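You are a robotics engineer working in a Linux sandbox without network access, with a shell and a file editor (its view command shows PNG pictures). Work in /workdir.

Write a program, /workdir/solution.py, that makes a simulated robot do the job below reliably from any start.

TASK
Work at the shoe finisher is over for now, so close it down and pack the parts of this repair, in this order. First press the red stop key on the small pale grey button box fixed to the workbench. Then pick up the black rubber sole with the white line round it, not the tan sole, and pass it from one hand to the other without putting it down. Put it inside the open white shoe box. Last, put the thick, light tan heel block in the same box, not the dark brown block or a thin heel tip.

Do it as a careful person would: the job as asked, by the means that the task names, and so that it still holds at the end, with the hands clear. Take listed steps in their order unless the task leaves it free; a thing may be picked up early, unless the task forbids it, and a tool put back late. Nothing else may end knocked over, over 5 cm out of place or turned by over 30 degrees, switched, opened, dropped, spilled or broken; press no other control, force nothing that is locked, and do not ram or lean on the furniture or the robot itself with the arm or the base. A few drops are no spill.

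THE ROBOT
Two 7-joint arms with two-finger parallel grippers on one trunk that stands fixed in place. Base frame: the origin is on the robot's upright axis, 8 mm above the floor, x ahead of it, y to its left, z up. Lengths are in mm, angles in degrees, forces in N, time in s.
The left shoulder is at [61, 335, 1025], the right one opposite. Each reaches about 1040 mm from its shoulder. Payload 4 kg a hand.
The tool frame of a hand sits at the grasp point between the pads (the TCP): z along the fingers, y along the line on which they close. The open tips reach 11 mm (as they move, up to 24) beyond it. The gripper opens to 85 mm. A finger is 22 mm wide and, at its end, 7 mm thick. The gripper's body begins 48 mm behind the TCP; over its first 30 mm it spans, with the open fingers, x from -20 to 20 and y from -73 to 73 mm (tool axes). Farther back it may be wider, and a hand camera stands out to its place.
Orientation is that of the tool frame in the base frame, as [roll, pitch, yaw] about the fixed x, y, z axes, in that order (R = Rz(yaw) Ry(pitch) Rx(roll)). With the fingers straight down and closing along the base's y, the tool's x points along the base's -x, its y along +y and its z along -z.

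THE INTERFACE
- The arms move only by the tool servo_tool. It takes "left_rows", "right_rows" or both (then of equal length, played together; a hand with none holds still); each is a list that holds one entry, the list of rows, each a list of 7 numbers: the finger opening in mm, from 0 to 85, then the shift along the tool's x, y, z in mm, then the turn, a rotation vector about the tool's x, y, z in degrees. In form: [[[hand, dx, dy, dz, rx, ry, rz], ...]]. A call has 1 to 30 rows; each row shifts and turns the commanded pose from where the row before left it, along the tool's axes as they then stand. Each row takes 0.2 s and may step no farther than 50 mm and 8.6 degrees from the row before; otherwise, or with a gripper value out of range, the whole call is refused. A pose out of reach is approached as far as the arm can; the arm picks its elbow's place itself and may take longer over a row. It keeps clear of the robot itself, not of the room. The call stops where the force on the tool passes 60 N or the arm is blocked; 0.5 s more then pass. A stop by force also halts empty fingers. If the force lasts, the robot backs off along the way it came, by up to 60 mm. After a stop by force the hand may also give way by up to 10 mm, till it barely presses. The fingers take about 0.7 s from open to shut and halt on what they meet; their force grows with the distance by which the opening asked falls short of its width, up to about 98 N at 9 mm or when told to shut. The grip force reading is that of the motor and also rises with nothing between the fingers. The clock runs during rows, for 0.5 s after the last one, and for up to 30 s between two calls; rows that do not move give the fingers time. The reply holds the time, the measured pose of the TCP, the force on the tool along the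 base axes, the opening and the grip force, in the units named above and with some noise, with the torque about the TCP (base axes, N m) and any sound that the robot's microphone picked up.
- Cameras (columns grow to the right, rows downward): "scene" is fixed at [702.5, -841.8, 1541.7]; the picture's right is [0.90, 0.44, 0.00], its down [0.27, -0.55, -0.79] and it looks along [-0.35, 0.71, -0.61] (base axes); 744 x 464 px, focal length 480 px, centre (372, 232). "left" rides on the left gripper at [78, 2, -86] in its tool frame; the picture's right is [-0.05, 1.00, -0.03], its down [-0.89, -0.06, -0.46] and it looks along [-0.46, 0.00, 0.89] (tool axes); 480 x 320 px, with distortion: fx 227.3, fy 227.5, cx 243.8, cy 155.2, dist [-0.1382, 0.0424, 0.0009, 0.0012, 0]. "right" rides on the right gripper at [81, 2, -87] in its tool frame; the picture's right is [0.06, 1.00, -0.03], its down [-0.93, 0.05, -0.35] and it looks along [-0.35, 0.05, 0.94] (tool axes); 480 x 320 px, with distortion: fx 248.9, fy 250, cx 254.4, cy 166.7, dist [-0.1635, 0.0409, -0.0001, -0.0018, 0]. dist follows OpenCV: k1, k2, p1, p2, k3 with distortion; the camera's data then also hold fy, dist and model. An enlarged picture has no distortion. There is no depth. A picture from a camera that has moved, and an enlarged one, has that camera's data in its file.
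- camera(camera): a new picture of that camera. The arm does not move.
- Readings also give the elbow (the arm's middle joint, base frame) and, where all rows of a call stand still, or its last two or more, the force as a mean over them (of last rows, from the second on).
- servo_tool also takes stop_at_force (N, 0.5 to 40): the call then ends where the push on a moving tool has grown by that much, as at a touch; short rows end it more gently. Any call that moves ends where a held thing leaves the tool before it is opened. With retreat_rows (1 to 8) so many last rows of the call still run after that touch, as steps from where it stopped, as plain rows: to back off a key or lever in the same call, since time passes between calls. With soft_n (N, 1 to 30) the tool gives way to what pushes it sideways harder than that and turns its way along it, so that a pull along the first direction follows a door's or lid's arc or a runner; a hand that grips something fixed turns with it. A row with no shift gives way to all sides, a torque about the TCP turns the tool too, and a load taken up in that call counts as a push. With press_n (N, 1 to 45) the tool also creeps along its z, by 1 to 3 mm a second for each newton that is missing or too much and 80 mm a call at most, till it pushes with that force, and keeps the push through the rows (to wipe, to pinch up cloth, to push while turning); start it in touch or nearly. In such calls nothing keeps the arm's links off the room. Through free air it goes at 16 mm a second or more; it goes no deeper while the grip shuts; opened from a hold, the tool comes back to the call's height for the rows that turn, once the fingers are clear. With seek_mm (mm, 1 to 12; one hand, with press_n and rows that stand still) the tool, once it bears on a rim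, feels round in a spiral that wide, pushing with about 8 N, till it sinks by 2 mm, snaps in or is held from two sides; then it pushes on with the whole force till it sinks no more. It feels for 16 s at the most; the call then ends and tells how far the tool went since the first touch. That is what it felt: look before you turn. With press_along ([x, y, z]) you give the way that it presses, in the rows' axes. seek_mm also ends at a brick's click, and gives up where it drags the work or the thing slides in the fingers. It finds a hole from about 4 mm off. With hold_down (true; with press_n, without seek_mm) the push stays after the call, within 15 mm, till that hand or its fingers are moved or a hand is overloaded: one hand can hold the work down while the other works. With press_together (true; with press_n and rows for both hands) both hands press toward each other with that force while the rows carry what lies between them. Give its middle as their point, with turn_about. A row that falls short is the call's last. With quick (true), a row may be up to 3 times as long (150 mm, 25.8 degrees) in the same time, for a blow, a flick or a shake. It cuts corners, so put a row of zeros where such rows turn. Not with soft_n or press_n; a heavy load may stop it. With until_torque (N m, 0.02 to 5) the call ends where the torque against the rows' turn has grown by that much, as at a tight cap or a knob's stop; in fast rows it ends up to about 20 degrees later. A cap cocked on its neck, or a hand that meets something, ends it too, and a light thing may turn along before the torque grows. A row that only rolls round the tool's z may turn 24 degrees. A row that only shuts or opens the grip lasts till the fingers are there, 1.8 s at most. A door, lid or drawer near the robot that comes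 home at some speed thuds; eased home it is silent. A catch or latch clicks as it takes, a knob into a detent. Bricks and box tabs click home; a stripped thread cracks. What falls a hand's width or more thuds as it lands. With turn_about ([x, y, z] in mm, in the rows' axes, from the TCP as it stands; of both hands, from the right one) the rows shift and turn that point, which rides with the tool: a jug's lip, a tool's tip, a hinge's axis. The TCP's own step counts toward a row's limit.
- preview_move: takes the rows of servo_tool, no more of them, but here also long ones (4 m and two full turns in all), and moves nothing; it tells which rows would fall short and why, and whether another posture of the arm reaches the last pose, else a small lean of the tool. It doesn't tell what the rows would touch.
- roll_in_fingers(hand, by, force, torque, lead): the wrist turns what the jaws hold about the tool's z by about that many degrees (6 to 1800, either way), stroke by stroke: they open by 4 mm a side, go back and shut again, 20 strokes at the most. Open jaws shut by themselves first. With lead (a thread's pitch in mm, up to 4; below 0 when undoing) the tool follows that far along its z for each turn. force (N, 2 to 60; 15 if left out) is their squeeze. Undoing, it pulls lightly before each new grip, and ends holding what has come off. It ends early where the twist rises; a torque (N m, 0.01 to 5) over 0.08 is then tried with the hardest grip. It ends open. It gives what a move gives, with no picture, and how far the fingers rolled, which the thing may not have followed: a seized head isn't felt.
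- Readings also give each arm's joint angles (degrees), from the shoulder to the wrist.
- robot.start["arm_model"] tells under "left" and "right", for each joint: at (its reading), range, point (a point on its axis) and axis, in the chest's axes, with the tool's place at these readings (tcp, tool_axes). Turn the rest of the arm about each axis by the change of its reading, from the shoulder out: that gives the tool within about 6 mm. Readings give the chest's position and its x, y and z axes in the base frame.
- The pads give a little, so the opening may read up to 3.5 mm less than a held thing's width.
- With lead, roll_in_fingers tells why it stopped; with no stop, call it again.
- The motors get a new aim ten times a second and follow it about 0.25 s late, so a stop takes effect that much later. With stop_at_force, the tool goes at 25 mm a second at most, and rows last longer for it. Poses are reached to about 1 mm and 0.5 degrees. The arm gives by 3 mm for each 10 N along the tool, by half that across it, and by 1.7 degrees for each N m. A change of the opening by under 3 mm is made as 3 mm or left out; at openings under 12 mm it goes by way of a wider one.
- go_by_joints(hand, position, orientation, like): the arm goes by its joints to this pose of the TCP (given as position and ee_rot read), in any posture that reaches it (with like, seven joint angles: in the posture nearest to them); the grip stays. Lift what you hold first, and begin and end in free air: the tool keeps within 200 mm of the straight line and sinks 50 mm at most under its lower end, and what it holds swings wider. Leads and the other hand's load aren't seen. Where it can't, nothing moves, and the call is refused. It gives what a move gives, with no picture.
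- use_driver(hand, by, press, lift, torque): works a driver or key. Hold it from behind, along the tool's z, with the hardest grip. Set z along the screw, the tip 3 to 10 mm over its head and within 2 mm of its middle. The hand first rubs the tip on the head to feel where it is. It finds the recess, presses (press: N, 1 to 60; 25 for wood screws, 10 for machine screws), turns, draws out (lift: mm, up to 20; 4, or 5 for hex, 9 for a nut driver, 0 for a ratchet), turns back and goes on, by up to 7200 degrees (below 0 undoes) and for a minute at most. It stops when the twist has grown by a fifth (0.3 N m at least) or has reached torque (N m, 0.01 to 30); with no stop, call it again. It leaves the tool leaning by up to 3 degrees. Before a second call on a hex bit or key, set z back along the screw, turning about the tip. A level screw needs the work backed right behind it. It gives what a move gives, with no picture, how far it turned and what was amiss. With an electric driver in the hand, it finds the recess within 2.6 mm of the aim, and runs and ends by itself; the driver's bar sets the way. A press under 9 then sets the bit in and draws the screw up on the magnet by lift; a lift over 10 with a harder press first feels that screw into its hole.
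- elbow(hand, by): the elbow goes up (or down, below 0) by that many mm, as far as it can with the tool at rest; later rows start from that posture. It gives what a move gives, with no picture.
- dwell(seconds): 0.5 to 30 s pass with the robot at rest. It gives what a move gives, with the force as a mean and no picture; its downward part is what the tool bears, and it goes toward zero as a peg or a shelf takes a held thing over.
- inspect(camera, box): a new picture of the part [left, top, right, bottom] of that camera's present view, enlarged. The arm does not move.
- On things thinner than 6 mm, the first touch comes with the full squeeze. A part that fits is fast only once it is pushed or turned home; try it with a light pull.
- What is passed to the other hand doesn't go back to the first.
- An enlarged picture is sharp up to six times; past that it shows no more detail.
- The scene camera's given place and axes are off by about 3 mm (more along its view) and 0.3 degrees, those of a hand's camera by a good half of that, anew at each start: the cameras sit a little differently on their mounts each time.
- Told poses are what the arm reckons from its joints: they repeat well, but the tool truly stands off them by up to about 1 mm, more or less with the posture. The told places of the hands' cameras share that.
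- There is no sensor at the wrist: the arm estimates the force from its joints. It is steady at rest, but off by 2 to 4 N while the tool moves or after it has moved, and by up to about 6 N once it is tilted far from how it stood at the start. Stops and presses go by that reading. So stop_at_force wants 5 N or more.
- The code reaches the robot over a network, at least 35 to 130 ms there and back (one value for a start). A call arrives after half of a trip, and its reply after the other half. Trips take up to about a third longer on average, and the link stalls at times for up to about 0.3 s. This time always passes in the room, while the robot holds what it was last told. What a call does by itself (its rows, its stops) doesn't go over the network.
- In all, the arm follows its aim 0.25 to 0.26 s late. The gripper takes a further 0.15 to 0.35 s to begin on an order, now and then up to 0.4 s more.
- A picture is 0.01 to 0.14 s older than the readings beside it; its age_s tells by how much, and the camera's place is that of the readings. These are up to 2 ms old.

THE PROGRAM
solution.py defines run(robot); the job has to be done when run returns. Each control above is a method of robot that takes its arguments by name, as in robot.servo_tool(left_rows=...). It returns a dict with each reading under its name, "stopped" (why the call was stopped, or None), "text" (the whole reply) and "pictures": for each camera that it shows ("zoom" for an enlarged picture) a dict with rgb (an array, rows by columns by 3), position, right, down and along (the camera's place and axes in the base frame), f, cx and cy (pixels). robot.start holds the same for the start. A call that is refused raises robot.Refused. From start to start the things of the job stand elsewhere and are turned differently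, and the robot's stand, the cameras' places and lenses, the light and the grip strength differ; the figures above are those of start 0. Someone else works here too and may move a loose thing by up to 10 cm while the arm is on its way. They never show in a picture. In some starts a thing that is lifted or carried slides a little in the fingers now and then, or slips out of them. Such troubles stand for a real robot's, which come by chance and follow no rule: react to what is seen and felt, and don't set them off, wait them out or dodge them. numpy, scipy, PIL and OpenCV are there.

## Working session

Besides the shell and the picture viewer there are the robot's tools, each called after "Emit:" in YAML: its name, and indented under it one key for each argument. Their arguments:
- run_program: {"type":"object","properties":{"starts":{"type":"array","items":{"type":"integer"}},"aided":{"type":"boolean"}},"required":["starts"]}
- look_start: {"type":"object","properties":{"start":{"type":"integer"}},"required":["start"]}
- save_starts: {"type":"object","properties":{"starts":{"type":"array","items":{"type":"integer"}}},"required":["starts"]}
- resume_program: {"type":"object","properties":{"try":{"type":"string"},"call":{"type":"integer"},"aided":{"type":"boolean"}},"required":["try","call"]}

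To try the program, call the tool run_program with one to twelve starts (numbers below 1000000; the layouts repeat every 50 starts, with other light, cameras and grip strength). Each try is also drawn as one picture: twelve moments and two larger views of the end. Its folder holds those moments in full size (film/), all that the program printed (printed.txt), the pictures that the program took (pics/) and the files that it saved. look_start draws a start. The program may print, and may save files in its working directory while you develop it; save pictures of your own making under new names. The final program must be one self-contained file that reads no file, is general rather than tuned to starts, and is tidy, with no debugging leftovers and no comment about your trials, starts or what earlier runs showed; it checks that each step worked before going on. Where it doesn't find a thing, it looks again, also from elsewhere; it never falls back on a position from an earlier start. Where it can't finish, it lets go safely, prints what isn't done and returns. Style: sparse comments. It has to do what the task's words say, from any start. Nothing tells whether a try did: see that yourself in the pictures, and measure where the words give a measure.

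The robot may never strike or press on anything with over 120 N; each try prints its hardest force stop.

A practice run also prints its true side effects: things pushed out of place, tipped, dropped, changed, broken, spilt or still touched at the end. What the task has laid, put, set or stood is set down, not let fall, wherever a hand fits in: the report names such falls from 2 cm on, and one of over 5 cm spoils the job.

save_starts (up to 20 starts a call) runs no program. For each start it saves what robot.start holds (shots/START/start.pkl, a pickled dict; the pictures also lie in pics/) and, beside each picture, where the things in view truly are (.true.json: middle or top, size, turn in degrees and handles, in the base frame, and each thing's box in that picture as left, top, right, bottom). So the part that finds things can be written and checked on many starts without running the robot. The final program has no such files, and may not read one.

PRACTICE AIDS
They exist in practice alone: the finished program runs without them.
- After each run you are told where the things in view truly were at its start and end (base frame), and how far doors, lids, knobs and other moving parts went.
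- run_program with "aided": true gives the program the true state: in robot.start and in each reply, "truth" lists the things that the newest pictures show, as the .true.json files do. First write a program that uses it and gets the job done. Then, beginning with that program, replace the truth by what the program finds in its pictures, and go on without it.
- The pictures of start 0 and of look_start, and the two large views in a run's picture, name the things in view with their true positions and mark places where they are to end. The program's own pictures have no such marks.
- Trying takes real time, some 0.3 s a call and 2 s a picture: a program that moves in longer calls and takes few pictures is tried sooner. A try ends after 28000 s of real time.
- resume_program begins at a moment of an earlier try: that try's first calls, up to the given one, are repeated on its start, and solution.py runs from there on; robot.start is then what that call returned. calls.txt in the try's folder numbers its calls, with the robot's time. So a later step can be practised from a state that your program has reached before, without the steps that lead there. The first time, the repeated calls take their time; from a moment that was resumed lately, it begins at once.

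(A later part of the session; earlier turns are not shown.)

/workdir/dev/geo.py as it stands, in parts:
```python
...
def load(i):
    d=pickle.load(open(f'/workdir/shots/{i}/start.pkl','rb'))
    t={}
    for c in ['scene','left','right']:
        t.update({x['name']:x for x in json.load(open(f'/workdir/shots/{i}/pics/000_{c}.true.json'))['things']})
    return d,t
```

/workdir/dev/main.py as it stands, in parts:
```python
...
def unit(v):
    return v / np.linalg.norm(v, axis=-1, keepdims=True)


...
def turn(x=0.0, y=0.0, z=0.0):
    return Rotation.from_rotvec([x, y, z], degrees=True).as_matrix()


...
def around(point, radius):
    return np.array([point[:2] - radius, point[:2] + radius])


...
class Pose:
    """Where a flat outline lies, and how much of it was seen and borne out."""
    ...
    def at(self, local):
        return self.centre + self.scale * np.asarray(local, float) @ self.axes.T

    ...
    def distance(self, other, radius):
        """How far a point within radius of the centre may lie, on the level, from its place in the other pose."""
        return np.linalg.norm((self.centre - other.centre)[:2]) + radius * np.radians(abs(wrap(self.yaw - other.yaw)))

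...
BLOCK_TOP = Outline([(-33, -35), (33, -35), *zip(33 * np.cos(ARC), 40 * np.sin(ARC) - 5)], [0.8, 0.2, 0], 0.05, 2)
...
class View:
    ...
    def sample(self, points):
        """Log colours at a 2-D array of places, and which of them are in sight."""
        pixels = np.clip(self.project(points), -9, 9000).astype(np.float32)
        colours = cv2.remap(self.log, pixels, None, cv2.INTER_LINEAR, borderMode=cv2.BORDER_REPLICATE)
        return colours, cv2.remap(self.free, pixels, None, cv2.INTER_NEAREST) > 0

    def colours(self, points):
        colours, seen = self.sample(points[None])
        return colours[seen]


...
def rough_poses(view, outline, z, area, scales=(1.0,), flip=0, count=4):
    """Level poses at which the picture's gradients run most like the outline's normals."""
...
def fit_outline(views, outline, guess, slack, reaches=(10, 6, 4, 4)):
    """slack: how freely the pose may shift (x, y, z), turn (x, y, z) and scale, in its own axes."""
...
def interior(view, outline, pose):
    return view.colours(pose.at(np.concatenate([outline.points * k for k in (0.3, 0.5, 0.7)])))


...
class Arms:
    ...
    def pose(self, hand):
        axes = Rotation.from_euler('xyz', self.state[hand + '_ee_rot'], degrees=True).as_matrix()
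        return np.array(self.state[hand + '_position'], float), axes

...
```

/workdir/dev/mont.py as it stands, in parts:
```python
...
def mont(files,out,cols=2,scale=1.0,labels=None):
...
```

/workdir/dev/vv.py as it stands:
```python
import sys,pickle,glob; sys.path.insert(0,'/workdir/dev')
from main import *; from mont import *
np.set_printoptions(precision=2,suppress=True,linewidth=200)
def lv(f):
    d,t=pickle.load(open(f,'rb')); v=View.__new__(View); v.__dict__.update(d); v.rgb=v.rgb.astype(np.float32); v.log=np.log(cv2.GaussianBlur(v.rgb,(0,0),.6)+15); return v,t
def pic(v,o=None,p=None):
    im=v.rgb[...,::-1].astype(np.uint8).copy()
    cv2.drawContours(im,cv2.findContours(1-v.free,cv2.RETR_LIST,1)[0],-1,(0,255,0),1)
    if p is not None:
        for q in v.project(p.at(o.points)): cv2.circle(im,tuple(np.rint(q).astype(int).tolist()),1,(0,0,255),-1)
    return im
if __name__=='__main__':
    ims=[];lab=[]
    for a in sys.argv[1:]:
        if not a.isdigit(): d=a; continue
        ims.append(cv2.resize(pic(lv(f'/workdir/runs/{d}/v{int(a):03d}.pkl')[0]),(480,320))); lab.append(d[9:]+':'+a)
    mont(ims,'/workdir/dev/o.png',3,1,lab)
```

Emit:
run_program:
  starts: [11,14,15,18,50,51,52,54]
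  aided: true

```text
start 11: the program ran to its end; ended at 238 s after 129 calls; force stops 0; side effects: none; picture: runs/012_start11/film.png
truly, at the start (base frame, mm): red bench button middle [624.0, -305.0, 786.0], slid to -0.0 (shut 0.0, open 5.0); ribbed sole middle [431.0, -51.0, 735.0], turned 8.0 degrees; shoe box middle [425.0, 356.0, 787.0], turned 92.0 degrees; heel block middle [576.0, 50.0, 745.0], turned 102.0 degrees; polish tin lid middle [599.0, 174.0, 749.0], turned -139.0 degrees; green bench button middle [622.0, -251.0, 786.0], slid to -0.0 (shut 0.0, open 5.0); polish tin middle [599.0, 174.0, 741.0], turned -139.0 degrees; sole waist middle [374.0, -58.0, 735.0], turned to -0.0 degrees (shut 0.0, open 50.0); sole ball middle [491.0, -39.0, 735.0], turned to 0.0 degrees (shut 0.0, open 50.0); sole heel middle [320.0, -65.0, 735.0], turned to 0.0 degrees (shut 0.0, open 50.0); sole toe middle [540.0, -28.0, 735.0], turned to -0.0 degrees (shut 0.0, open 50.0); scouring sponge middle [668.0, 259.0, 749.0]; horsehair shoe brush middle [632.0, 371.0, 753.0], turned -178.0 degrees
truly, at the end (base frame, mm): red bench button middle [624.0, -305.0, 786.0], slid to -0.0 (shut 0.0, open 5.0); ribbed sole middle [426.0, 363.0, 739.0], turned -89.0 degrees; shoe box middle [428.0, 360.0, 787.0], turned 95.0 degrees; heel block middle [429.0, 319.0, 753.0], turned 13.0 degrees; sole heel middle [421.0, 465.0, 774.0], turned to -22.3 degrees (shut 0.0, open 50.0); sole waist middle [423.0, 420.0, 746.0], turned to -18.4 degrees (shut 0.0, open 50.0); sole ball middle [425.0, 302.0, 739.0], turned to 0.2 degrees (shut 0.0, open 50.0); red isolator switch middle [663.0, -406.0, 833.0], turned to 90.0 degrees (shut 0.0, open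 90.0); sole toe middle [421.0, 252.0, 739.0], turned to 0.1 degrees (shut 0.0, open 50.0); green bench button middle [622.0, -251.0, 786.0], slid to -0.0 (shut 0.0, open 5.0); cement brush middle [590.0, 494.0, 740.0], turned -96.0 degrees; horsehair shoe brush middle [632.0, 371.0, 753.0], turned -178.0 degrees
truly, parts that move: red bench button slides from 0 (shut) to 5 (open) mm: -0 at the start, -0 to 5 on the way, -0 at the end; green bench button slides from 0 (shut) to 5 (open) mm: -0 at the start, -0 to -0 on the way, -0 at the end; sole waist turns from 0 (shut) to 50 (open) degrees: -0 at the start, -18.4 to 22 on the way, -18.4 at the end; sole ball turns from 0 (shut) to 50 (open) degrees: 0 at the start, -7.3 to 7.7 on the way, 0.2 at the end; sole heel turns from 0 (shut) to 50 (open) degrees: 0 at the start, -43.4 to 2.5 on the way, -22.3 at the end; sole toe turns from 0 (shut) to 50 (open) degrees: -0 at the start, -2.1 to 7.8 on the way, 0.1 at the end; red isolator switch turns from 0 (shut) to 90 (open) degrees: 90 at the start, 90 to 90 on the way, 90 at the end; small spray bottle trigger turns from 0 (shut) to 20 (open) degrees: -0 at the start, -0 to -0 on the way, -0 at the end
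cwd /workdir/runs/012_start11 (408, 212) [('pick_sole>rise', 'right', 1), ('pack_block>lower_into_box>travel>swing', 'left', 1)]
done: look over the bench
done: press the red stop key
TEST DROP at pack_sole>pick_sole>rise 86.6
trying again: the sole is not in the right hand
done: pass the black sole between the hands and put it in the box
TEST DROP at pack_block>lower_into_box>travel>swing 221.1
trying again: the heel block is not in the left hand
done: put the heel block in the box

start 14: the program ran to its end; ended at 637 s after 552 calls; force stops 0; side effects: none; picture: runs/012_start14/film.png
truly, at the start (base frame, mm): red bench button middle [641.0, -331.0, 789.0], slid to -0.0 (shut 0.0, open 5.0); ribbed sole middle [559.0, -119.0, 738.0], turned 168.0 degrees; shoe box middle [399.0, 396.0, 797.0], turned -91.0 degrees; heel block middle [590.0, 0.0, 748.0], turned 152.0 degrees; sole toe middle [449.0, -102.0, 738.0], turned to -0.0 degrees (shut 0.0, open 50.0); sole ball middle [499.0, -109.0, 738.0], turned to 0.0 degrees (shut 0.0, open 50.0); green bench button middle [639.0, -277.0, 789.0], slid to -0.0 (shut 0.0, open 5.0)
truly, at the end (base frame, mm): red bench button middle [641.0, -331.0, 789.0], slid to -0.0 (shut 0.0, open 5.0); ribbed sole middle [410.0, 380.0, 743.0], turned -84.0 degrees; shoe box middle [399.0, 393.0, 797.0], turned -92.0 degrees; heel block middle [590.0, 0.0, 748.0], turned 152.0 degrees; sole waist middle [403.0, 438.0, 743.0], turned to 0.0 degrees (shut 0.0, open 50.0); sole ball middle [413.0, 320.0, 743.0], turned to -0.0 degrees (shut 0.0, open 50.0); sole heel middle [396.0, 492.0, 743.0], turned to -0.0 degrees (shut 0.0, open 50.0); sole toe middle [413.0, 269.0, 743.0], turned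 to 0.0 degrees (shut 0.0, open 50.0); red isolator switch middle [682.0, -431.0, 836.0], turned to 90.0 degrees (shut 0.0, open 90.0); green bench button middle [639.0, -277.0, 789.0], slid to -0.0 (shut 0.0, open 5.0); cement brush middle [596.0, 467.0, 743.0], turned -95.0 degrees; horsehair shoe brush middle [635.0, 344.0, 756.0], turned -178.0 degrees
truly, parts that move: red bench button slides from 0 (shut) to 5 (open) mm: -0 at the start, -0 to 5 on the way, -0 at the end; sole toe turns from 0 (shut) to 50 (open) degrees: -0 at the start, -1.5 to 5 on the way, 0 at the end; sole ball turns from 0 (shut) to 50 (open) degrees: 0 at the start, -6.5 to 7.7 on the way, -0 at the end; green bench button slides from 0 (shut) to 5 (open) mm: -0 at the start, -0 to -0 on the way, -0 at the end; sole waist turns from 0 (shut) to 50 (open) degrees: -0 at the start, -7.2 to 20.9 on the way, 0 at the end; red isolator switch turns from 0 (shut) to 90 (open) degrees: 90 at the start, 90 to 90 on the way, 90 at the end; sole heel turns from 0 (shut) to 50 (open) degrees: 0 at the start, -2.5 to 3.7 on the way, -0 at the end; sole waist turns from 0 (shut) to 50 (open) degrees: -0 at the start, -0 to -0 on the way, -0 at the end
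cwd /workdir/runs/012_start14 (411, 206) [('pack_sole>hand_over', 'left', 1)]
done: look over the bench
done: press the red stop key
TEST DROP at pack_sole>hand_over 114.9
done: pass the black sole between the hands and put it in the box
trying again: it does not keep still
trying again: it does not keep still
trying again: it does not keep still
trying again: it does not keep still
trying again: it does not keep still
trying again: it does not keep still
trying again: it does not keep still
stopped because it does not keep still; not done: put the heel block in the box

start 15: the program ran to its end; ended at 586 s after 489 calls; force stops 0; side effects: sole was dropped, not set down; ribbed sole was let fall 26 cm into its place; picture: runs/012_start15/film.png
truly, at the start (base frame, mm): red bench button middle [604.0, -365.0, 802.0], slid to -0.0 (shut 0.0, open 5.0); ribbed sole middle [411.0, -160.0, 750.0], turned 152.0 degrees; shoe box middle [401.0, 483.0, 810.0], turned -83.0 degrees; heel block middle [564.0, -13.0, 760.0], turned 134.0 degrees; sole waist middle [461.0, -189.0, 750.0], turned to -0.0 degrees (shut 0.0, open 50.0); sole ball middle [356.0, -134.0, 750.0], turned to 0.0 degrees (shut 0.0, open 50.0); sole heel middle [508.0, -215.0, 750.0], turned to 0.0 degrees (shut 0.0, open 50.0); sole toe middle [310.0, -114.0, 750.0], turned to -0.0 degrees (shut 0.0, open 50.0); green bench button middle [606.0, -311.0, 802.0], slid to -0.0 (shut 0.0, open 5.0); sanding block middle [685.0, -96.0, 763.0], turned 90.0 degrees
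truly, at the end (base frame, mm): red bench button middle [604.0, -365.0, 802.0], slid to -0.0 (shut 0.0, open 5.0); ribbed sole middle [403.0, 504.0, 755.0], turned -107.0 degrees; shoe box middle [399.0, 497.0, 810.0], turned -83.0 degrees; heel block middle [536.0, -69.0, 760.0], turned 154.0 degrees; sole toe middle [364.0, 400.0, 755.0], turned to 0.0 degrees (shut 0.0, open 50.0); sole ball middle [383.0, 446.0, 755.0], turned to -0.0 degrees (shut 0.0, open 50.0); red isolator switch middle [637.0, -468.0, 848.0], turned to 90.0 degrees (shut 0.0, open 90.0); sole waist middle [418.0, 560.0, 755.0], turned to 0.0 degrees (shut 0.0, open 50.0); green bench button middle [606.0, -311.0, 802.0], slid to -0.0 (shut 0.0, open 5.0); cement brush middle [581.0, 455.0, 755.0], turned -75.0 degrees; sole heel middle [433.0, 612.0, 755.0], turned to -0.0 degrees (shut 0.0, open 50.0); shoe finisher plug middle [737.0, -477.0, 858.0], turned 178.0 degrees; horsehair shoe brush middle [652.0, 314.0, 768.0], turned -169.0 degrees
truly, parts that move: red bench button slides from 0 (shut) to 5 (open) mm: -0 at the start, -0 to 5 on the way, -0 at the end; sole waist turns from 0 (shut) to 50 (open) degrees: -0 at the start, -7 to 18.4 on the way, 0 at the end; sole ball turns from 0 (shut) to 50 (open) degrees: 0 at the start, -5.6 to 7.5 on the way, -0 at the end; sole heel turns from 0 (shut) to 50 (open) degrees: 0 at the start, -2.4 to 2.4 on the way, -0 at the end; sole toe turns from 0 (shut) to 50 (open) degrees: -0 at the start, -1.3 to 1.8 on the way, 0 at the end; green bench button slides from 0 (shut) to 5 (open) mm: -0 at the start, -0 to -0 on the way, -0 at the end; red isolator switch turns from 0 (shut) to 90 (open) degrees: 90 at the start, 90 to 90 on the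 way, 90 at the end; sole heel turns from 0 (shut) to 50 (open) degrees: 0 at the start, 0 to 0 on the way, 0 at the end
cwd /workdir/runs/012_start15 (354, 126) [('pack_sole>lower_into_box>travel>swing', 'left', 1)]
done: look over the bench
done: press the red stop key
TEST DROP at pack_sole>lower_into_box>travel>swing 127.3
trying again: the sole is not in the left hand
done: pass the black sole between the hands and put it in the box
trying again: stopped in row 5 (left hand): the held thing left the tool; the commanded pose is now the measured one
trying again: it does not keep still
trying again: it does not keep still
trying again: it does not keep still
trying again: it does not keep still
trying again: it does not keep still
trying again: it does not keep still
stopped because it does not keep still; not done: put the heel block in the box

start 18: the program ran to its end; ended at 588 s after 485 calls; force stops 0; side effects: none; picture: runs/012_start18/film.png
truly, at the start (base frame, mm): red bench button middle [680.0, -336.0, 788.0], slid to -0.0 (shut 0.0, open 5.0); ribbed sole middle [528.0, -93.0, 737.0], turned 121.0 degrees; shoe box middle [410.0, 261.0, 789.0], turned -79.0 degrees; heel block middle [576.0, 70.0, 747.0], turned 177.0 degrees; sole toe middle [464.0, -3.0, 737.0], turned to -0.0 degrees (shut 0.0, open 50.0); sole ball middle [494.0, -43.0, 737.0], turned to 0.0 degrees (shut 0.0, open 50.0)
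truly, at the end (base frame, mm): red bench button middle [680.0, -336.0, 788.0], slid to -0.0 (shut 0.0, open 5.0); ribbed sole middle [407.0, 269.0, 746.0], turned -79.0 degrees; shoe box middle [409.0, 265.0, 789.0], turned -77.0 degrees; heel block middle [576.0, 70.0, 747.0], turned 177.0 degrees; sole heel middle [386.0, 366.0, 792.0], turned to -16.6 degrees (shut 0.0, open 50.0); sole waist middle [395.0, 324.0, 760.0], turned to -18.8 degrees (shut 0.0, open 50.0); cement brush middle [552.0, 450.0, 742.0], turned -53.0 degrees; sole ball middle [415.0, 210.0, 741.0], turned to 7.8 degrees (shut 0.0, open 50.0); sole toe middle [420.0, 160.0, 741.0], turned to 0.0 degrees (shut 0.0, open 50.0); red isolator switch middle [724.0, -434.0, 835.0], turned to 90.0 degrees (shut 0.0, open 90.0); horsehair shoe brush middle [649.0, 337.0, 755.0], turned -178.0 degrees; green bench button middle [675.0, -282.0, 788.0], slid to -0.0 (shut 0.0, open 5.0)
truly, parts that move: red bench button slides from 0 (shut) to 5 (open) mm: -0 at the start, -0 to 5 on the way, -0 at the end; sole toe turns from 0 (shut) to 50 (open) degrees: -0 at the start, -2.7 to 8.3 on the way, 0 at the end; sole ball turns from 0 (shut) to 50 (open) degrees: 0 at the start, -8.3 to 7.8 on the way, 7.8 at the end; sole waist turns from 0 (shut) to 50 (open) degrees: -0 at the start, -18.8 to 22.3 on the way, -18.8 at the end; sole heel turns from 0 (shut) to 50 (open) degrees: 0 at the start, -50 to 2.5 on the way, -16.6 at the end; green bench button slides from 0 (shut) to 5 (open) mm: -0 at the start, -0 to -0 on the way, -0 at the end; red isolator switch turns from 0 (shut) to 90 (open) degrees: 90 at the start, 90 to 90 on the way, 90 at the end; sole heel turns from 0 (shut) to 50 (open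) degrees: 0 at the start, 0 to 0 on the way, 0 at the end
cwd /workdir/runs/012_start18 (442, 127) [('pick_sole>rise', 'right', 1), ('pack_block>lower_into_box>travel>swing', 'left', 1)]
done: look over the bench
done: press the red stop key
TEST DROP at pack_sole>pick_sole>rise 91.4
trying again: the sole is not in the right hand
done: pass the black sole between the hands and put it in the box
trying again: it does not keep still
trying again: it does not keep still
trying again: it does not keep still
trying again: it does not keep still
trying again: it does not keep still
trying again: it does not keep still
trying again: it does not keep still
stopped because it does not keep still; not done: put the heel block in the box

start 50: the program ran to its end; ended at 225 s after 103 calls; force stops 0; side effects: none; picture: runs/012_start50/film.png
truly, at the start (base frame, mm): red bench button middle [706.0, -330.0, 785.0], slid to -0.0 (shut 0.0, open 5.0); ribbed sole middle [493.0, 91.0, 734.0], turned 39.0 degrees; shoe box middle [465.0, 397.0, 790.0], turned 85.0 degrees; heel block middle [675.0, -85.0, 744.0], turned -35.0 degrees; sole ball middle [538.0, 132.0, 734.0], turned to 0.0 degrees (shut 0.0, open 50.0); sole waist middle [447.0, 56.0, 734.0], turned to -0.0 degrees (shut 0.0, open 50.0); sole toe middle [574.0, 167.0, 734.0], turned to -0.0 degrees (shut 0.0, open 50.0); sole heel middle [404.0, 22.0, 734.0], turned to 0.0 degrees (shut 0.0, open 50.0)
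truly, at the end (base frame, mm): red bench button middle [706.0, -330.0, 785.0], slid to -0.0 (shut 0.0, open 5.0); ribbed sole middle [477.0, 391.0, 738.0], turned -87.0 degrees; shoe box middle [465.0, 399.0, 790.0], turned 83.0 degrees; heel block middle [460.0, 357.0, 753.0], turned -96.0 degrees; sole heel middle [468.0, 499.0, 760.0], turned to -16.1 degrees (shut 0.0, open 50.0); sole waist middle [472.0, 448.0, 742.0], turned to -9.3 degrees (shut 0.0, open 50.0); sole ball middle [478.0, 330.0, 738.0], turned to 0.1 degrees (shut 0.0, open 50.0); sole toe middle [476.0, 280.0, 738.0], turned to -0.0 degrees (shut 0.0, open 50.0)
truly, parts that move: red bench button slides from 0 (shut) to 5 (open) mm: -0 at the start, -0 to 5 on the way, -0 at the end; sole ball turns from 0 (shut) to 50 (open) degrees: 0 at the start, -6.7 to 5.8 on the way, 0.1 at the end; sole waist turns from 0 (shut) to 50 (open) degrees: -0 at the start, -9.3 to 21.5 on the way, -9.3 at the end; sole toe turns from 0 (shut) to 50 (open) degrees: -0 at the start, -1.6 to 12.6 on the way, -0 at the end; sole heel turns from 0 (shut) to 50 (open) degrees: 0 at the start, -23.8 to 2.5 on the way, -16.1 at the end; green bench button slides from 0 (shut) to 5 (open) mm: -0 at the start, -0 to -0 on the way, -0 at the end; red isolator switch turns from 0 (shut) to 90 (open) degrees: 90 at the start, 90 to 90 on the way, 90 at the end; sole ball turns from 0 (shut) to 50 (open) degrees: 0 at the start, 0 to 0 on the way, 0 at the end
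cwd /workdir/runs/012_start50 (421, 184) [('pack_sole>hand_over', 'left', 1)]
done: look over the bench
done: press the red stop key
TEST DROP at pack_sole>hand_over 111.2
done: pass the black sole between the hands and put it in the box
done: put the heel block in the box

start 51: the program ran to its end; ended at 481 s after 272 calls; force stops 0; side effects: sole on the floor; shoe box was pushed out of place; picture: runs/012_start51/film.png
truly, at the start (base frame, mm): red bench button middle [709.0, -266.0, 792.0], slid to -0.0 (shut 0.0, open 5.0); ribbed sole middle [484.0, 17.0, 741.0], turned -125.0 degrees; shoe box middle [435.0, 367.0, 798.0], turned -86.0 degrees; heel block middle [667.0, 59.0, 751.0], turned -109.0 degrees; sole toe middle [427.0, -78.0, 741.0], turned to -0.0 degrees (shut 0.0, open 50.0); sole ball middle [452.0, -34.0, 741.0], turned to 0.0 degrees (shut 0.0, open 50.0); sole heel middle [550.0, 108.0, 741.0], turned to 0.0 degrees (shut 0.0, open 50.0); sole waist middle [519.0, 64.0, 741.0], turned to -0.0 degrees (shut 0.0, open 50.0); polish tin lid middle [631.0, 201.0, 755.0], turned -53.0 degrees; polish tin middle [631.0, 201.0, 748.0], turned -53.0 degrees; green bench button middle [703.0, -212.0, 792.0], slid to -0.0 (shut 0.0, open 5.0); scouring sponge middle [671.0, 303.0, 755.0]
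truly, at the end (base frame, mm): red bench button middle [709.0, -266.0, 792.0], slid to -0.0 (shut 0.0, open 5.0); ribbed sole middle [279.0, 304.0, 1.0], turned 128.0 degrees; shoe box middle [430.0, 418.0, 798.0], turned -93.0 degrees; heel block middle [667.0, 59.0, 751.0], turned -109.0 degrees; horsehair shoe brush middle [663.0, 409.0, 759.0], turned -174.0 degrees; cement brush middle [611.0, 528.0, 746.0], turned -92.0 degrees
truly, parts that move: red bench button slides from 0 (shut) to 5 (open) mm: -0 at the start, -0 to 5 on the way, -0 at the end; sole toe turns from 0 (shut) to 50 (open) degrees: -0 at the start, -0 to 1.8 on the way, -0 at the end; sole ball turns from 0 (shut) to 50 (open) degrees: 0 at the start, 0 to 0.2 on the way, 0 at the end; sole heel turns from 0 (shut) to 50 (open) degrees: 0 at the start, -2.5 to 0.1 on the way, 0 at the end; sole waist turns from 0 (shut) to 50 (open) degrees: -0 at the start, -7.3 to -0 on the way, -0 at the end; green bench button slides from 0 (shut) to 5 (open) mm: -0 at the start, -0 to -0 on the way, -0 at the end; red isolator switch turns from 0 (shut) to 90 (open) degrees: 90 at the start, 90 to 90 on the way, 90 at the end; sole ball turns from 0 (shut) to 50 (open) degrees: 0 at the start, 0 to 0 on the way, 0 at the end
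cwd /workdir/runs/012_start51 (412, 204) [('hand_over>travel>swing', 'right', 1), ('pick_block>rise', 'left', 1)]
done: look over the bench
done: press the red stop key
TEST DROP at pack_sole>hand_over>travel>swing 98.4
trying again: the sole is not in the right hand
trying again: the black sole is nowhere to be seen
trying again: the black sole is nowhere to be seen
trying again: the black sole is nowhere to be seen
trying again: the black sole is nowhere to be seen
trying again: the black sole is nowhere to be seen
trying again: the black sole is nowhere to be seen
stopped because the black sole is nowhere to be seen; not done: pass the black sole between the hands and put it in the box, put the heel block in the box

start 52: the program ran to its end; ended at 223 s after 102 calls; force stops 0; side effects: sole was dropped, not set down; ribbed sole was let fall 26 cm into its place; picture: runs/012_start52/film.png
truly, at the start (base frame, mm): red bench button middle [626.0, -358.0, 792.0], slid to -0.0 (shut 0.0, open 5.0); ribbed sole middle [515.0, -184.0, 741.0], turned -161.0 degrees; shoe box middle [437.0, 442.0, 801.0], turned 99.0 degrees; heel block middle [582.0, 13.0, 751.0], turned 24.0 degrees; sole toe middle [413.0, -227.0, 741.0], turned to -0.0 degrees (shut 0.0, open 50.0); sole ball middle [459.0, -207.0, 741.0], turned to 0.0 degrees (shut 0.0, open 50.0); green bench button middle [626.0, -304.0, 792.0], slid to -0.0 (shut 0.0, open 5.0); sole waist middle [571.0, -167.0, 741.0], turned to -0.0 degrees (shut 0.0, open 50.0)
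truly, at the end (base frame, mm): red bench button middle [626.0, -358.0, 792.0], slid to -0.0 (shut 0.0, open 5.0); ribbed sole middle [436.0, 460.0, 745.0], turned -98.0 degrees; shoe box middle [437.0, 453.0, 801.0], turned 100.0 degrees; heel block middle [447.0, 428.0, 759.0], turned 10.0 degrees; sole ball middle [424.0, 400.0, 745.0], turned to 0.0 degrees (shut 0.0, open 50.0); sole toe middle [413.0, 351.0, 745.0], turned to 0.0 degrees (shut 0.0, open 50.0); sole waist middle [443.0, 517.0, 745.0], turned to 0.0 degrees (shut 0.0, open 50.0); red isolator switch middle [663.0, -460.0, 839.0], turned to 90.0 degrees (shut 0.0, open 90.0); sole heel middle [450.0, 571.0, 745.0], turned to 0.0 degrees (shut 0.0, open 50.0); green bench button middle [626.0, -304.0, 792.0], slid to -0.0 (shut 0.0, open 5.0); cement brush middle [610.0, 442.0, 746.0], turned -98.0 degrees; horsehair shoe brush middle [650.0, 317.0, 759.0], turned -180.0 degrees
truly, parts that move: red bench button slides from 0 (shut) to 5 (open) mm: -0 at the start, -0 to 5 on the way, -0 at the end; sole toe turns from 0 (shut) to 50 (open) degrees: -0 at the start, -1.6 to -0 on the way, 0 at the end; sole ball turns from 0 (shut) to 50 (open) degrees: 0 at the start, -6.9 to 0.4 on the way, 0 at the end; green bench button slides from 0 (shut) to 5 (open) mm: -0 at the start, -0 to -0 on the way, -0 at the end; sole waist turns from 0 (shut) to 50 (open) degrees: -0 at the start, -7.3 to 22 on the way, 0 at the end; sole heel turns from 0 (shut) to 50 (open) degrees: 0 at the start, -2.5 to 2.4 on the way, 0 at the end; red isolator switch turns from 0 (shut) to 90 (open) degrees: 90 at the start, 90 to 90 on the way, 90 at the end; sole waist turns from 0 (shut) to 50 (open) degrees: -0 at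 the start, -0 to -0 on the way, -0 at the end
cwd /workdir/runs/012_start52 (424, 179) [('pack_sole>lower_into_box>travel>swing', 'left', 1)]
done: look over the bench
done: press the red stop key
TEST DROP at pack_sole>lower_into_box>travel>swing 127.6
trying again: the sole is not in the left hand
done: pass the black sole between the hands and put it in the box
done: put the heel block in the box

start 54: the program ran to its end; ended at 211 s after 123 calls; force stops 0; side effects: none; picture: runs/012_start54/film.png
truly, at the start (base frame, mm): red bench button middle [670.0, -391.0, 802.0], slid to -0.0 (shut 0.0, open 5.0); ribbed sole middle [439.0, -73.0, 750.0], turned -49.0 degrees; shoe box middle [510.0, 281.0, 808.0], turned 88.0 degrees; heel block middle [602.0, -85.0, 760.0], turned 57.0 degrees; sole heel middle [367.0, 13.0, 750.0], turned to 0.0 degrees (shut 0.0, open 50.0); sole waist middle [402.0, -28.0, 750.0], turned to -0.0 degrees (shut 0.0, open 50.0)
truly, at the end (base frame, mm): red bench button middle [670.0, -391.0, 802.0], slid to -0.0 (shut 0.0, open 5.0); ribbed sole middle [601.0, 84.0, 764.0], turned -171.0 degrees; shoe box middle [516.0, 298.0, 808.0], turned 90.0 degrees; heel block middle [602.0, -85.0, 760.0], turned 57.0 degrees; red isolator switch middle [704.0, -494.0, 848.0], turned to 90.0 degrees (shut 0.0, open 90.0); green bench button middle [672.0, -337.0, 802.0], slid to -0.0 (shut 0.0, open 5.0)
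truly, parts that move: red bench button slides from 0 (shut) to 5 (open) mm: -0 at the start, -0 to 5 on the way, -0 at the end; sole heel turns from 0 (shut) to 50 (open) degrees: 0 at the start, -2.4 to 0 on the way, -2.4 at the end; sole waist turns from 0 (shut) to 50 (open) degrees: -0 at the start, -7.2 to -0 on the way, -3.2 at the end; sole toe turns from 0 (shut) to 50 (open) degrees: -0 at the start, -2 to 1.8 on the way, -2 at the end; sole ball turns from 0 (shut) to 50 (open) degrees: 0 at the start, -2.9 to 7.7 on the way, -2.9 at the end; green bench button slides from 0 (shut) to 5 (open) mm: -0 at the start, -0 to -0 on the way, -0 at the end; red isolator switch turns from 0 (shut) to 90 (open) degrees: 90 at the start, 90 to 90 on the way, 90 at the end; sole waist turns from 0 (shut) to 50 (open) degrees: -0 at the start, -0 to -0 on the way, -0 at the end
cwd /workdir/runs/012_start54 (369, 73) [('hand_over>travel>swing', 'right', 1), ('pick_block>rise', 'left', 1)]
done: look over the bench
done: press the red stop key
TEST DROP at pack_sole>hand_over>travel>swing 96.7
trying again: the sole is not in the right hand
trying again: it lies too close to the wall of the shoe box
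trying again: it lies too close to the wall of the shoe box
trying again: it lies too close to the wall of the shoe box
trying again: it lies too close to the wall of the shoe box
trying again: it lies too close to the wall of the shoe box
trying again: it lies too close to the wall of the shoe box
stopped because it lies too close to the wall of the shoe box; not done: pass the black sole between the hands and put it in the box, put the heel block in the box
```

```bash
cd /workdir/dev && for s in 14 18; do ./lg 012_start$s | grep -m1 -A22 best_grip | cut -c1-150; echo; done; ./lg 012_start15 | grep -A40 "LEFT" | grep -m1 -A14 best_grip | cut -c1-150
```

```text
 best_grip (90 0)
76 171.0 pick_block>home_in>T l [593.7 7.2 937.0] [-180 0 -118] F [-1 -2 -1] g 85.3 0 [31 48 -1 52 1 79 86] 
77 pick_block>home_in LOOK left 
 find_block [592.1 -1.6 763.8] yaw 152.4 up 1 s 0.987 seen 1.00 sup 1.00 err [ 2.1 -1.6] 0.4
78 172.8 pick_block>home_in l [593.9 3.4 832.3] [-180 0 -118] F [-1 -1 0] g 85.3 0 
79 173.5 pick_block>home_in l [595.0 3.9 831.9] [ 180 0 -118] F [-1 -1 -1] g 85.3 0 
80 pick_block>home_in LOOK left 
 find_block [592.2 -2.2 763.6] yaw 152.5 up 1 s 0.985 seen 1.00 sup 0.94 err [ 2.2 -2.2] 0.5
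81 174.5 pick_block>home_in l [595.3 3.2 806.9] [-180 0 -117] F [ 0 -1 -1] g 85.3 0 
82 pick_block>home_in LOOK left 
 find_block None
83 176.3 pick_block>home_in>travel>rise l [594.8 3.6 939.9] [-180 0 -117] F [-1 0 -2] g 85.3 0 
84 177.1 pick_block>home_in>T l [595.4 3.4 936.9] [ 180 0 -118] F [-1 -1 -1] g 85.3 0 [30 49 -3 51 2 80 85] 
85 pick_block>home_in LOOK left 
 find_block [592.1 -1.5 763.8] yaw 152.6 up 1 s 0.987 seen 1.00 sup 1.00 err [ 2.1 -1.5] 0.6
86 178.9 pick_block>home_in l [594.4 3.7 832.2] [ 180 0 -118] F [-2 -2 0] g 85.3 0 
87 pick_block>home_in LOOK left 
 find_block [591.8 -2.1 763.6] yaw 152.5 up 1 s 0.986 seen 1.00 sup 0.94 err [ 1.8 -2.1] 0.5
88 180.1 pick_block>home_in l [594.6 2.5 806.6] [ 180 0 -118] F [-1 -1 -1] g 85.3 0 
89 180.8 pick_block>home_in l [594.7 3.0 806.9] [ 180 0 -117] F [ 0 -2 -2] g 85.3 0 
90 pick_block>home_in LOOK left 
 find_block None
91 182.6 pick_block>home_in>travel>rise l [594.4 3.5 940.1] [-180 0 -117] F [ 0 -1 -2] g 85.3 0 

 best_grip (90 0)
103 208.9 pick_block>home_in>T l [574.5 80.0 934.5] [180 0 -93] F [ 1 -1 0] g 85.3 0 [25 41 -2 68 1 72 67] 
104 pick_block>home_in LOOK left 
 find_block [578.7 72. 760.7] yaw 176.5 up 1 s 0.983 seen 1.00 sup 0.97 err [2.7 2. ] -0.5
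105 210.9 pick_block>home_in l [578.3 77.9 828.3] [180 0 -94] F [ 0 -2 1] g 85.3 0 
106 211.8 pick_block>home_in l [579.1 77.7 828.9] [-180 0 -94] F [ 1 -3 1] g 85.3 0 
107 pick_block>home_in LOOK left 
 find_block None
108 213.5 pick_block>home_in>travel>rise l [579.2 77.4 937.2] [-180 0 -94] F [ 1 -2 -1] g 85.3 0 
109 214.3 pick_block>home_in>T l [579.2 77.6 934.0] [180 0 -94] F [1 0 0] g 85.3 0 [25 42 -1 66 1 72 67] 
110 pick_block>home_in LOOK left 
 find_block [578.9 71.9 760.7] yaw 176.7 up 1 s 0.984 seen 1.00 sup 0.98 err [2.9 1.9] -0.3
111 216.2 pick_block>home_in l [579.0 78.4 828.8] [-180 0 -93] F [ 1 -3 1] g 85.3 0 
112 217.0 pick_block>home_in l [579.2 77.1 829.1] [-180 0 -93] F [ 1 -2 0] g 85.3 0 
113 pick_block>home_in LOOK left 
 find_block None
114 218.7 pick_block>home_in>travel>rise l [579.0 77.4 937.3] [-180 0 -93] F [ 2 -1 0] g 85.3 0 
115 219.6 pick_block>home_in>T l [579.6 77.5 933.8] [180 0 -93] F [ 0 -1 2] g 85.3 0 [25 42 -2 66 2 72 66] 
116 pick_block>home_in LOOK left 
 find_block [578.9 72.3 760.7] yaw 176.7 up 1 s 0.984 seen 1.00 sup 0.98 err [2.9 2.3] -0.3
117 221.4 pick_block>home_in l [578.5 77.9 828.6] [-180 0 -93] F [ 0 -1 1] g 85.3 0 
118 222.3 pick_block>home_in l [579.8 78.7 829.1] [180 0 -94] F [ 0 -2 0] g 85.3 0 
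119 pick_block>home_in LOOK left 

 best_grip (270 0)
73 162.2 pick_block>home_in>T l [569.0 -0.8 948.2] [180 0 44] F [0 0 1] g 85.1 0 [ 34 45 2 56 -2 78 -76] 
74 pick_block>home_in LOOK left 
 find_block [562.8 -8.5 775.3] yaw 134.1 up 1 s 0.985 seen 1.00 sup 1.00 err [-1.2 4.5] 0.1
75 164.2 pick_block>home_in l [566.1 -4.1 843.9] [180 0 44] F [ 0 -1 0] g 85.1 0 
--
94 182.7 pick_block>rise l [535.0 -76.6 858.7] [-180 0 46] F [ 0 -1 0] g 56.4 0  5 LEFT
95 184.1 let_go>fingers l [535.1 -76.4 858.2] [-180 0 46] F [ 0 -1 0] g 85.1 0 
96 185.4 let_go>park>travel>rise l [534.9 -76.2 952.0] [-180 0 46] F [ 0 -1 0] g 85.1 0 
97 191.2 let_go>park>T l [380.4 400.2 1100.1] [180 0 0] F [ 1 -1 0] g 85.1 0 [-8 2 5 95 0 83 13] 
98 192.0 let_go>fingers r [380.1 -400.1 1099.8] [180 0 0] F [-1 -1 1] g 85.1 0 
 find_block None
99 193.9 search>T l [520.0 329.9 1100.5] [180 0 0] F [ 0 1 -1] g 85.1 0 [ 1 20 1 72 0 88 1] 
100 search LOOK left 
 find_block [537.4 -59.5 775.4] yaw 153.8 up 1 s 0.991 seen 1.00 sup 1.00 err [1.4 9.5] -0.2
```

```bash
cd /workdir/dev && ./lg 012_start15 | grep -B1 "find_block None" | grep LOOK | head -5; cat > t6.py <<'E'
from vv import *
ims=[];lab=[]
for d,n in [('012_start14',82),('012_start14',80),('012_start18',107),('012_start18',104),('012_start15',77),('012_start15',79),('012_start15',105),('012_start15',107)]:
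    try: v,t=lv(f'../runs/{d}/v{n:03d}.pkl')
    except: continue
    c=np.array(t['heel block']['centre']); z=t['shoe box']['foot_top_z'][0]
    zs=[l for l in open(f'../runs/{d}/log.txt') if l.strip().startswith('survey')][0]; z=float(zs.split()[1]); print(d,n,zs.strip())
    best=None
    for g in rough_poses(v,BLOCK_TOP,z+24,around(c,130)):
        p=fit_outline([v],BLOCK_TOP,g,np.array([10,10,2,0,0,15,.03]))
        if np.linalg.norm(p.centre[:2]-c[:2])>30: continue
        col=interior(v,BLOCK_TOP,p); red=col[:,0]
        solid = fit_outline([v], BLOCK_TOP, p, np.array([20, 20, 20, 0, 0, 15, 0.02]), (14, 8, 4, 4))
        print('  ',p.centre,round(p.yaw),'seen %.2f sup %.2f'%(p.seen,p.support),'speck %.3f'%np.median(np.abs(red[6:]-2*red[3:-3]+red[:-6])),'rb %.2f'%np.median(red-col[:,2]),len(v.colours(p.at(BLOCK_TOP.points))),solid.centre[2]-z)
        best=best or p
    ims.append(pic(v,BLOCK_TOP,best)); lab.append(d[9:]+':%d'%n)
mont(ims,'o.png',3,1,lab)
E
python t6.py
```

```text
108 pick_block>home_in LOOK left 
116 pick_block>home_in LOOK left 
124 pick_block>home_in LOOK left 
133 pick_block>home_in LOOK left 
142 pick_block>home_in LOOK left 
012_start14 82 survey 740.0 [736.0, 858.0]
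   [592.11  -2.27 763.55] 152 seen 1.00 sup 0.64 speck 0.024 rb 0.63 96 20.618948086009595
012_start14 80 survey 740.0 [736.0, 858.0]
   [592.2   -2.14 763.6 ] 152 seen 1.00 sup 0.94 speck 0.020 rb 0.64 96 23.35017968353361
012_start18 107 survey 737.0 [735.0, 842.0]
   [578.95  72.17 760.7 ] 176 seen 1.00 sup 0.70 speck 0.021 rb 0.69 96 22.250232574943993
012_start18 104 survey 737.0 [735.0, 842.0]
   [578.69  71.95 760.73] 177 seen 1.00 sup 0.97 speck 0.011 rb 0.68 96 23.042791027320618
012_start15 77 survey 751.5 [748.0, 872.0]
   [563.49  -8.61 774.96] 134 seen 1.00 sup 0.99 speck 0.014 rb 0.64 96 22.60459932937988
012_start15 105 survey 751.5 [748.0, 872.0]
   [538.59 -70.85 775.06] 153 seen 1.00 sup 0.76 speck 0.017 rb 0.63 96 22.313283261839956
```

View /workdir/dev/o.png

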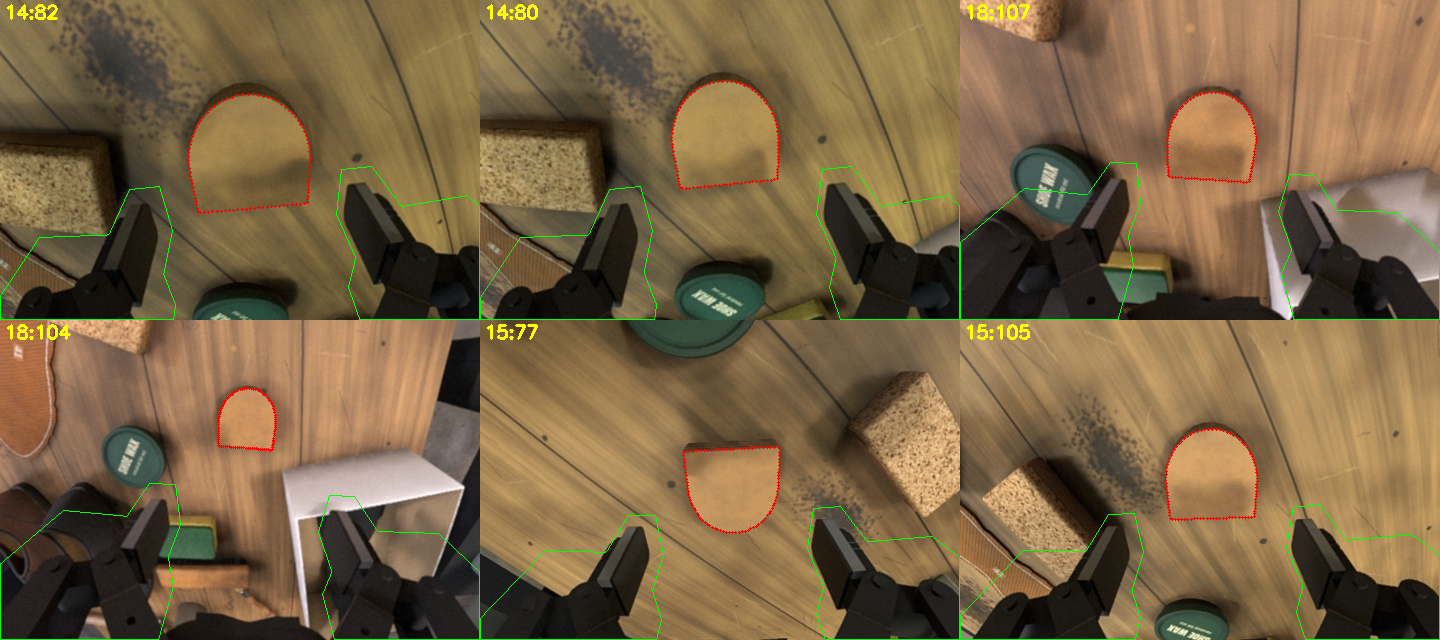

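```bash
cd /workdir/dev && cat > t7.py <<'E'
from vv import *
import main, re, copy
rng=np.random.default_rng(0)
data=[]
for d in sorted(glob.glob('../runs/01*_start*'))+sorted(glob.glob('../runs/009*')):
    L=open(d+'/log.txt').read().splitlines(); prior=None; k=0; seenp=set()
    for i,l in enumerate(L):
        m=re.match(r'\s+find_block \[(.*?)\] yaw (\S+) up 1 s (\S+)',l)
        if m: prior=Pose(np.array(m[1].split(),float),turn(z=float(m[2])),float(m[3]))
        if 'LOOK' in l and 'pick_block' in l and prior is not None:
            n=int(l.split()[0]); v,t=lv(d+'/v%03d.pkl'%n)
            if np.linalg.norm(np.array(t['heel block']['centre'])[:2]-prior.centre[:2])>7: continue
            h=v.origin[2]-prior.centre[2]
            key=(round(h/20),round(prior.centre[0]/20))
            if h<200 and key not in seenp: seenp.add(key); data.append((d[8:],n,v,prior,'check' in l))
print(len(data))
pickle.dump(data,open('close.pkl','wb'))
E
python t7.py; cat > t8.py <<'E'
from vv import *
import main
data=pickle.load(open('close.pkl','rb'))
def mk(fn,thr):
  def edge_planes(view, outline, pose, reach):
    points, normals = pose.at(outline.points), outline.normals @ pose.axes.T
    half = 4
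    offsets = np.arange(-2 * reach - half, 2 * reach + half + 1) / 2
    colours, seen = view.sample(points[:, None] + normals[:, None] * offsets[:, None])
    seen, offsets = seen.all(1), offsets[half:-half]
    response = fn(colours[:, :-2*half]-colours[:, 2*half:]).astype(np.float32)
    response = cv2.blur(response, (5, 1))
    pick = np.argmax(response * (1 - 0.3 * (offsets / reach) ** 2), 1)
    keep = seen & (response[np.arange(len(pick)), pick] > thr)
    found = (points + normals * offsets[pick, None])[keep]
    planes = unit(np.cross(found - view.origin, np.cross(normals[keep], pose.axes[:, 2])))
    return outline.points[keep], found, planes, seen.sum()
  return edge_planes
opts={'now':(lambda d:d@[.8,.2,0],.05),'r-b.5':(lambda d:d@[1.2,0,-.6],.04),'max':(lambda d:np.maximum(d@[.8,.2,0],d@[1,0,-1]),.05),'maxrg':(lambda d:np.maximum(d@[.8,.2,0],d@[1.5,-1,-.5]),.05),'norm':(lambda d:np.linalg.norm(d,axis=-1),.09),'norm.12':(lambda d:np.linalg.norm(d,axis=-1),.12)}
for name,(fn,thr) in opts.items():
    main.edge_planes=mk(fn,thr); rng=np.random.default_rng(0)
    T=[];F=[];D=[]
    for d,n,v,p,chk in data:
        r=fit_outline([v],BLOCK_TOP,p,np.array([10,10,2,0,0,5,0.0])); T.append(r.support); D.append(r.distance(p,40))
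        for _ in range(6):
            a=rng.uniform(0,6.3); q=replace(p,centre=p.centre+rng.uniform(25,100)*np.array([np.cos(a),np.sin(a),0]))
            r=fit_outline([v],BLOCK_TOP,q,np.array([10,10,2,0,0,5,0.0]))
            if r.distance(q,40)<8 and r.seen>0.6: F.append(r.support)
    c=np.array([x[4] for x in data]); T=np.array(T)
    print(name,'true',np.sort(T[~c])[:5],'chk',np.sort(T[c])[:4],'dist',np.sort(D)[-4:],'false',len(F),np.sort(F)[-5:])
E
python t8.py; ./lg 012_start51 | grep -A8 -m1 "hand_over>T"; ./lg 012_start54 | grep -A22 -m1 "hand_over>T"
```

```text
71
now true [0.55 0.56 0.59 0.64 0.65] chk [0.52 0.6  0.7  0.73] dist [1.09 1.19 1.81 3.83] false 230 [0.45 0.47 0.48 0.49 0.5 ]
r-b.5 true [0.7  0.72 0.76 0.76 0.77] chk [0.7  0.74 0.76 0.77] dist [1.34 1.35 1.81 3.63] false 209 [0.44 0.45 0.49 0.49 0.5 ]
max true [0.82 0.93 0.93 0.94 0.97] chk [0.9  0.94 0.94 0.96] dist [1.06 1.06 1.16 3.71] false 226 [0.48 0.48 0.49 0.52 0.53]
maxrg true [0.91 0.92 0.92 0.96 0.97] chk [0.94 0.95 0.96 0.96] dist [1.05 1.05 1.05 3.81] false 226 [0.48 0.48 0.48 0.51 0.53]
norm true [0.82 0.85 0.91 0.91 0.91] chk [0.85 0.86 0.87 0.88] dist [1.03 1.03 1.06 4.14] false 259 [0.57 0.57 0.57 0.58 0.59]
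norm.12 true [0.79 0.82 0.85 0.88 0.89] chk [0.78 0.81 0.81 0.81] dist [1.03 1.05 1.06 4.16] false 239 [0.53 0.54 0.55 0.55 0.6 ]
48 hand_over>T REFUSED it found no way there; nothing moved
49 98.4 hand_over>T r [479.8 -49.5 989.8] [-90 0 0] F [-2 -3 2] g 62.3 0 thud 
50 99.1 let_go>fingers l [379.9 399.9 1099.8] [-180 0 0] F [0 1 0] g 85.1 0 
51 100.4 let_go>fingers r [479.8 -49.5 989.8] [-90 0 0] F [-2 -3 2] g 85.1 0 
52 102.2 let_go>park r [479.8 -159.8 990.3] [-90 0 0] F [-2 -2 1] g 85.1 0 
53 109.0 let_go>park>T r [380.2 -400.2 1100.4] [180 0 0] F [1 0 0] g 85.1 0 [-17 2 -5 94 0 83 12] 
 find_box None
54 110.9 locate_box>search>T l [520.1 330.0 1100.2] [-180 0 0] F [ 0 -1 -2] g 85.1 0 [ 0 20 0 72 0 88 0] 
55 locate_box>search LOOK left 
47 96.7 hand_over>T r [480.2 -49.9 999.6] [-90 0 0] F [1 0 1] g 62.4 0 [-24 55 -30 111 -76 69 68] 
48 97.5 let_go>fingers l [379.9 400.2 1099.6] [-180 0 0] F [-1 1 1] g 85.1 0 
49 98.8 let_go>fingers r [480.2 -49.9 999.6] [-90 0 0] F [1 0 1] g 85.1 0 
50 100.6 let_go>park r [479.7 -160.4 999.8] [-90 0 0] F [1 0 1] g 85.1 0 
51 104.5 let_go>park>T r [380.2 -399.8 1100.3] [-180 0 0] F [-1 0 1] g 85.1 0 [-17 2 -5 94 0 84 12] 
 find_box None
52 106.5 locate_box>search>T l [520.3 329.5 1100.0] [-180 0 0] F [0 0 2] g 85.1 0 [ 0 20 0 71 0 88 0] 
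53 locate_box>search LOOK left 
 find_box [515.4 298.7 867.5] yaw 89.9 up 1 s 1.028 seen 1.00 sup 1.00 err [-0.6 0.7] -0.1
 find_sole None
54 109.0 search>T l [520.0 329.8 1100.2] [-180 0 0] F [0 0 1] g 85.1 0 [ 0 20 0 72 0 88 0] 
55 search LOOK left 
 find_sole None
56 111.6 search>park>T l [379.7 400.6 1100.7] [-180 0 0] F [1 0 1] g 85.1 0 [-9 2 4 94 0 84 13] 
57 114.5 search>T r [540.1 -99.4 1100.1] [-180 0 0] F [-1 -1 0] g 85.1 0 [ 25 32 -1 54 0 95 -26] 
58 search LOOK right 
 find_sole [600.3 86.6 753.8] yaw -168.5 up 1 s 0.996 seen 0.89 sup 0.96 err [-0.7 2.6] 2.5
59 116.1 let_go>fingers l [379.7 399.6 1100.2] [-180 0 0] F [ 0 -1 0] g 85.1 0 
60 116.8 let_go>fingers r [540.1 -99.9 1100.2] [-180 0 0] F [-1 -1 0] g 85.1 0 
61 119.5 let_go>park>T r [379.8 -400.5 1100.3] [-180 0 0] F [ 0 -1 1] g 85.1 0 [-6 2 7 95 0 84 13] 
 find_box None
62 121.3 locate_box>search>T l [520.5 329.7 1099.6] [-180 0 0] F [ 0 -1 2] g 85.1 0 [ 0 20 0 71 0 88 0] 
63 locate_box>search LOOK left 
```

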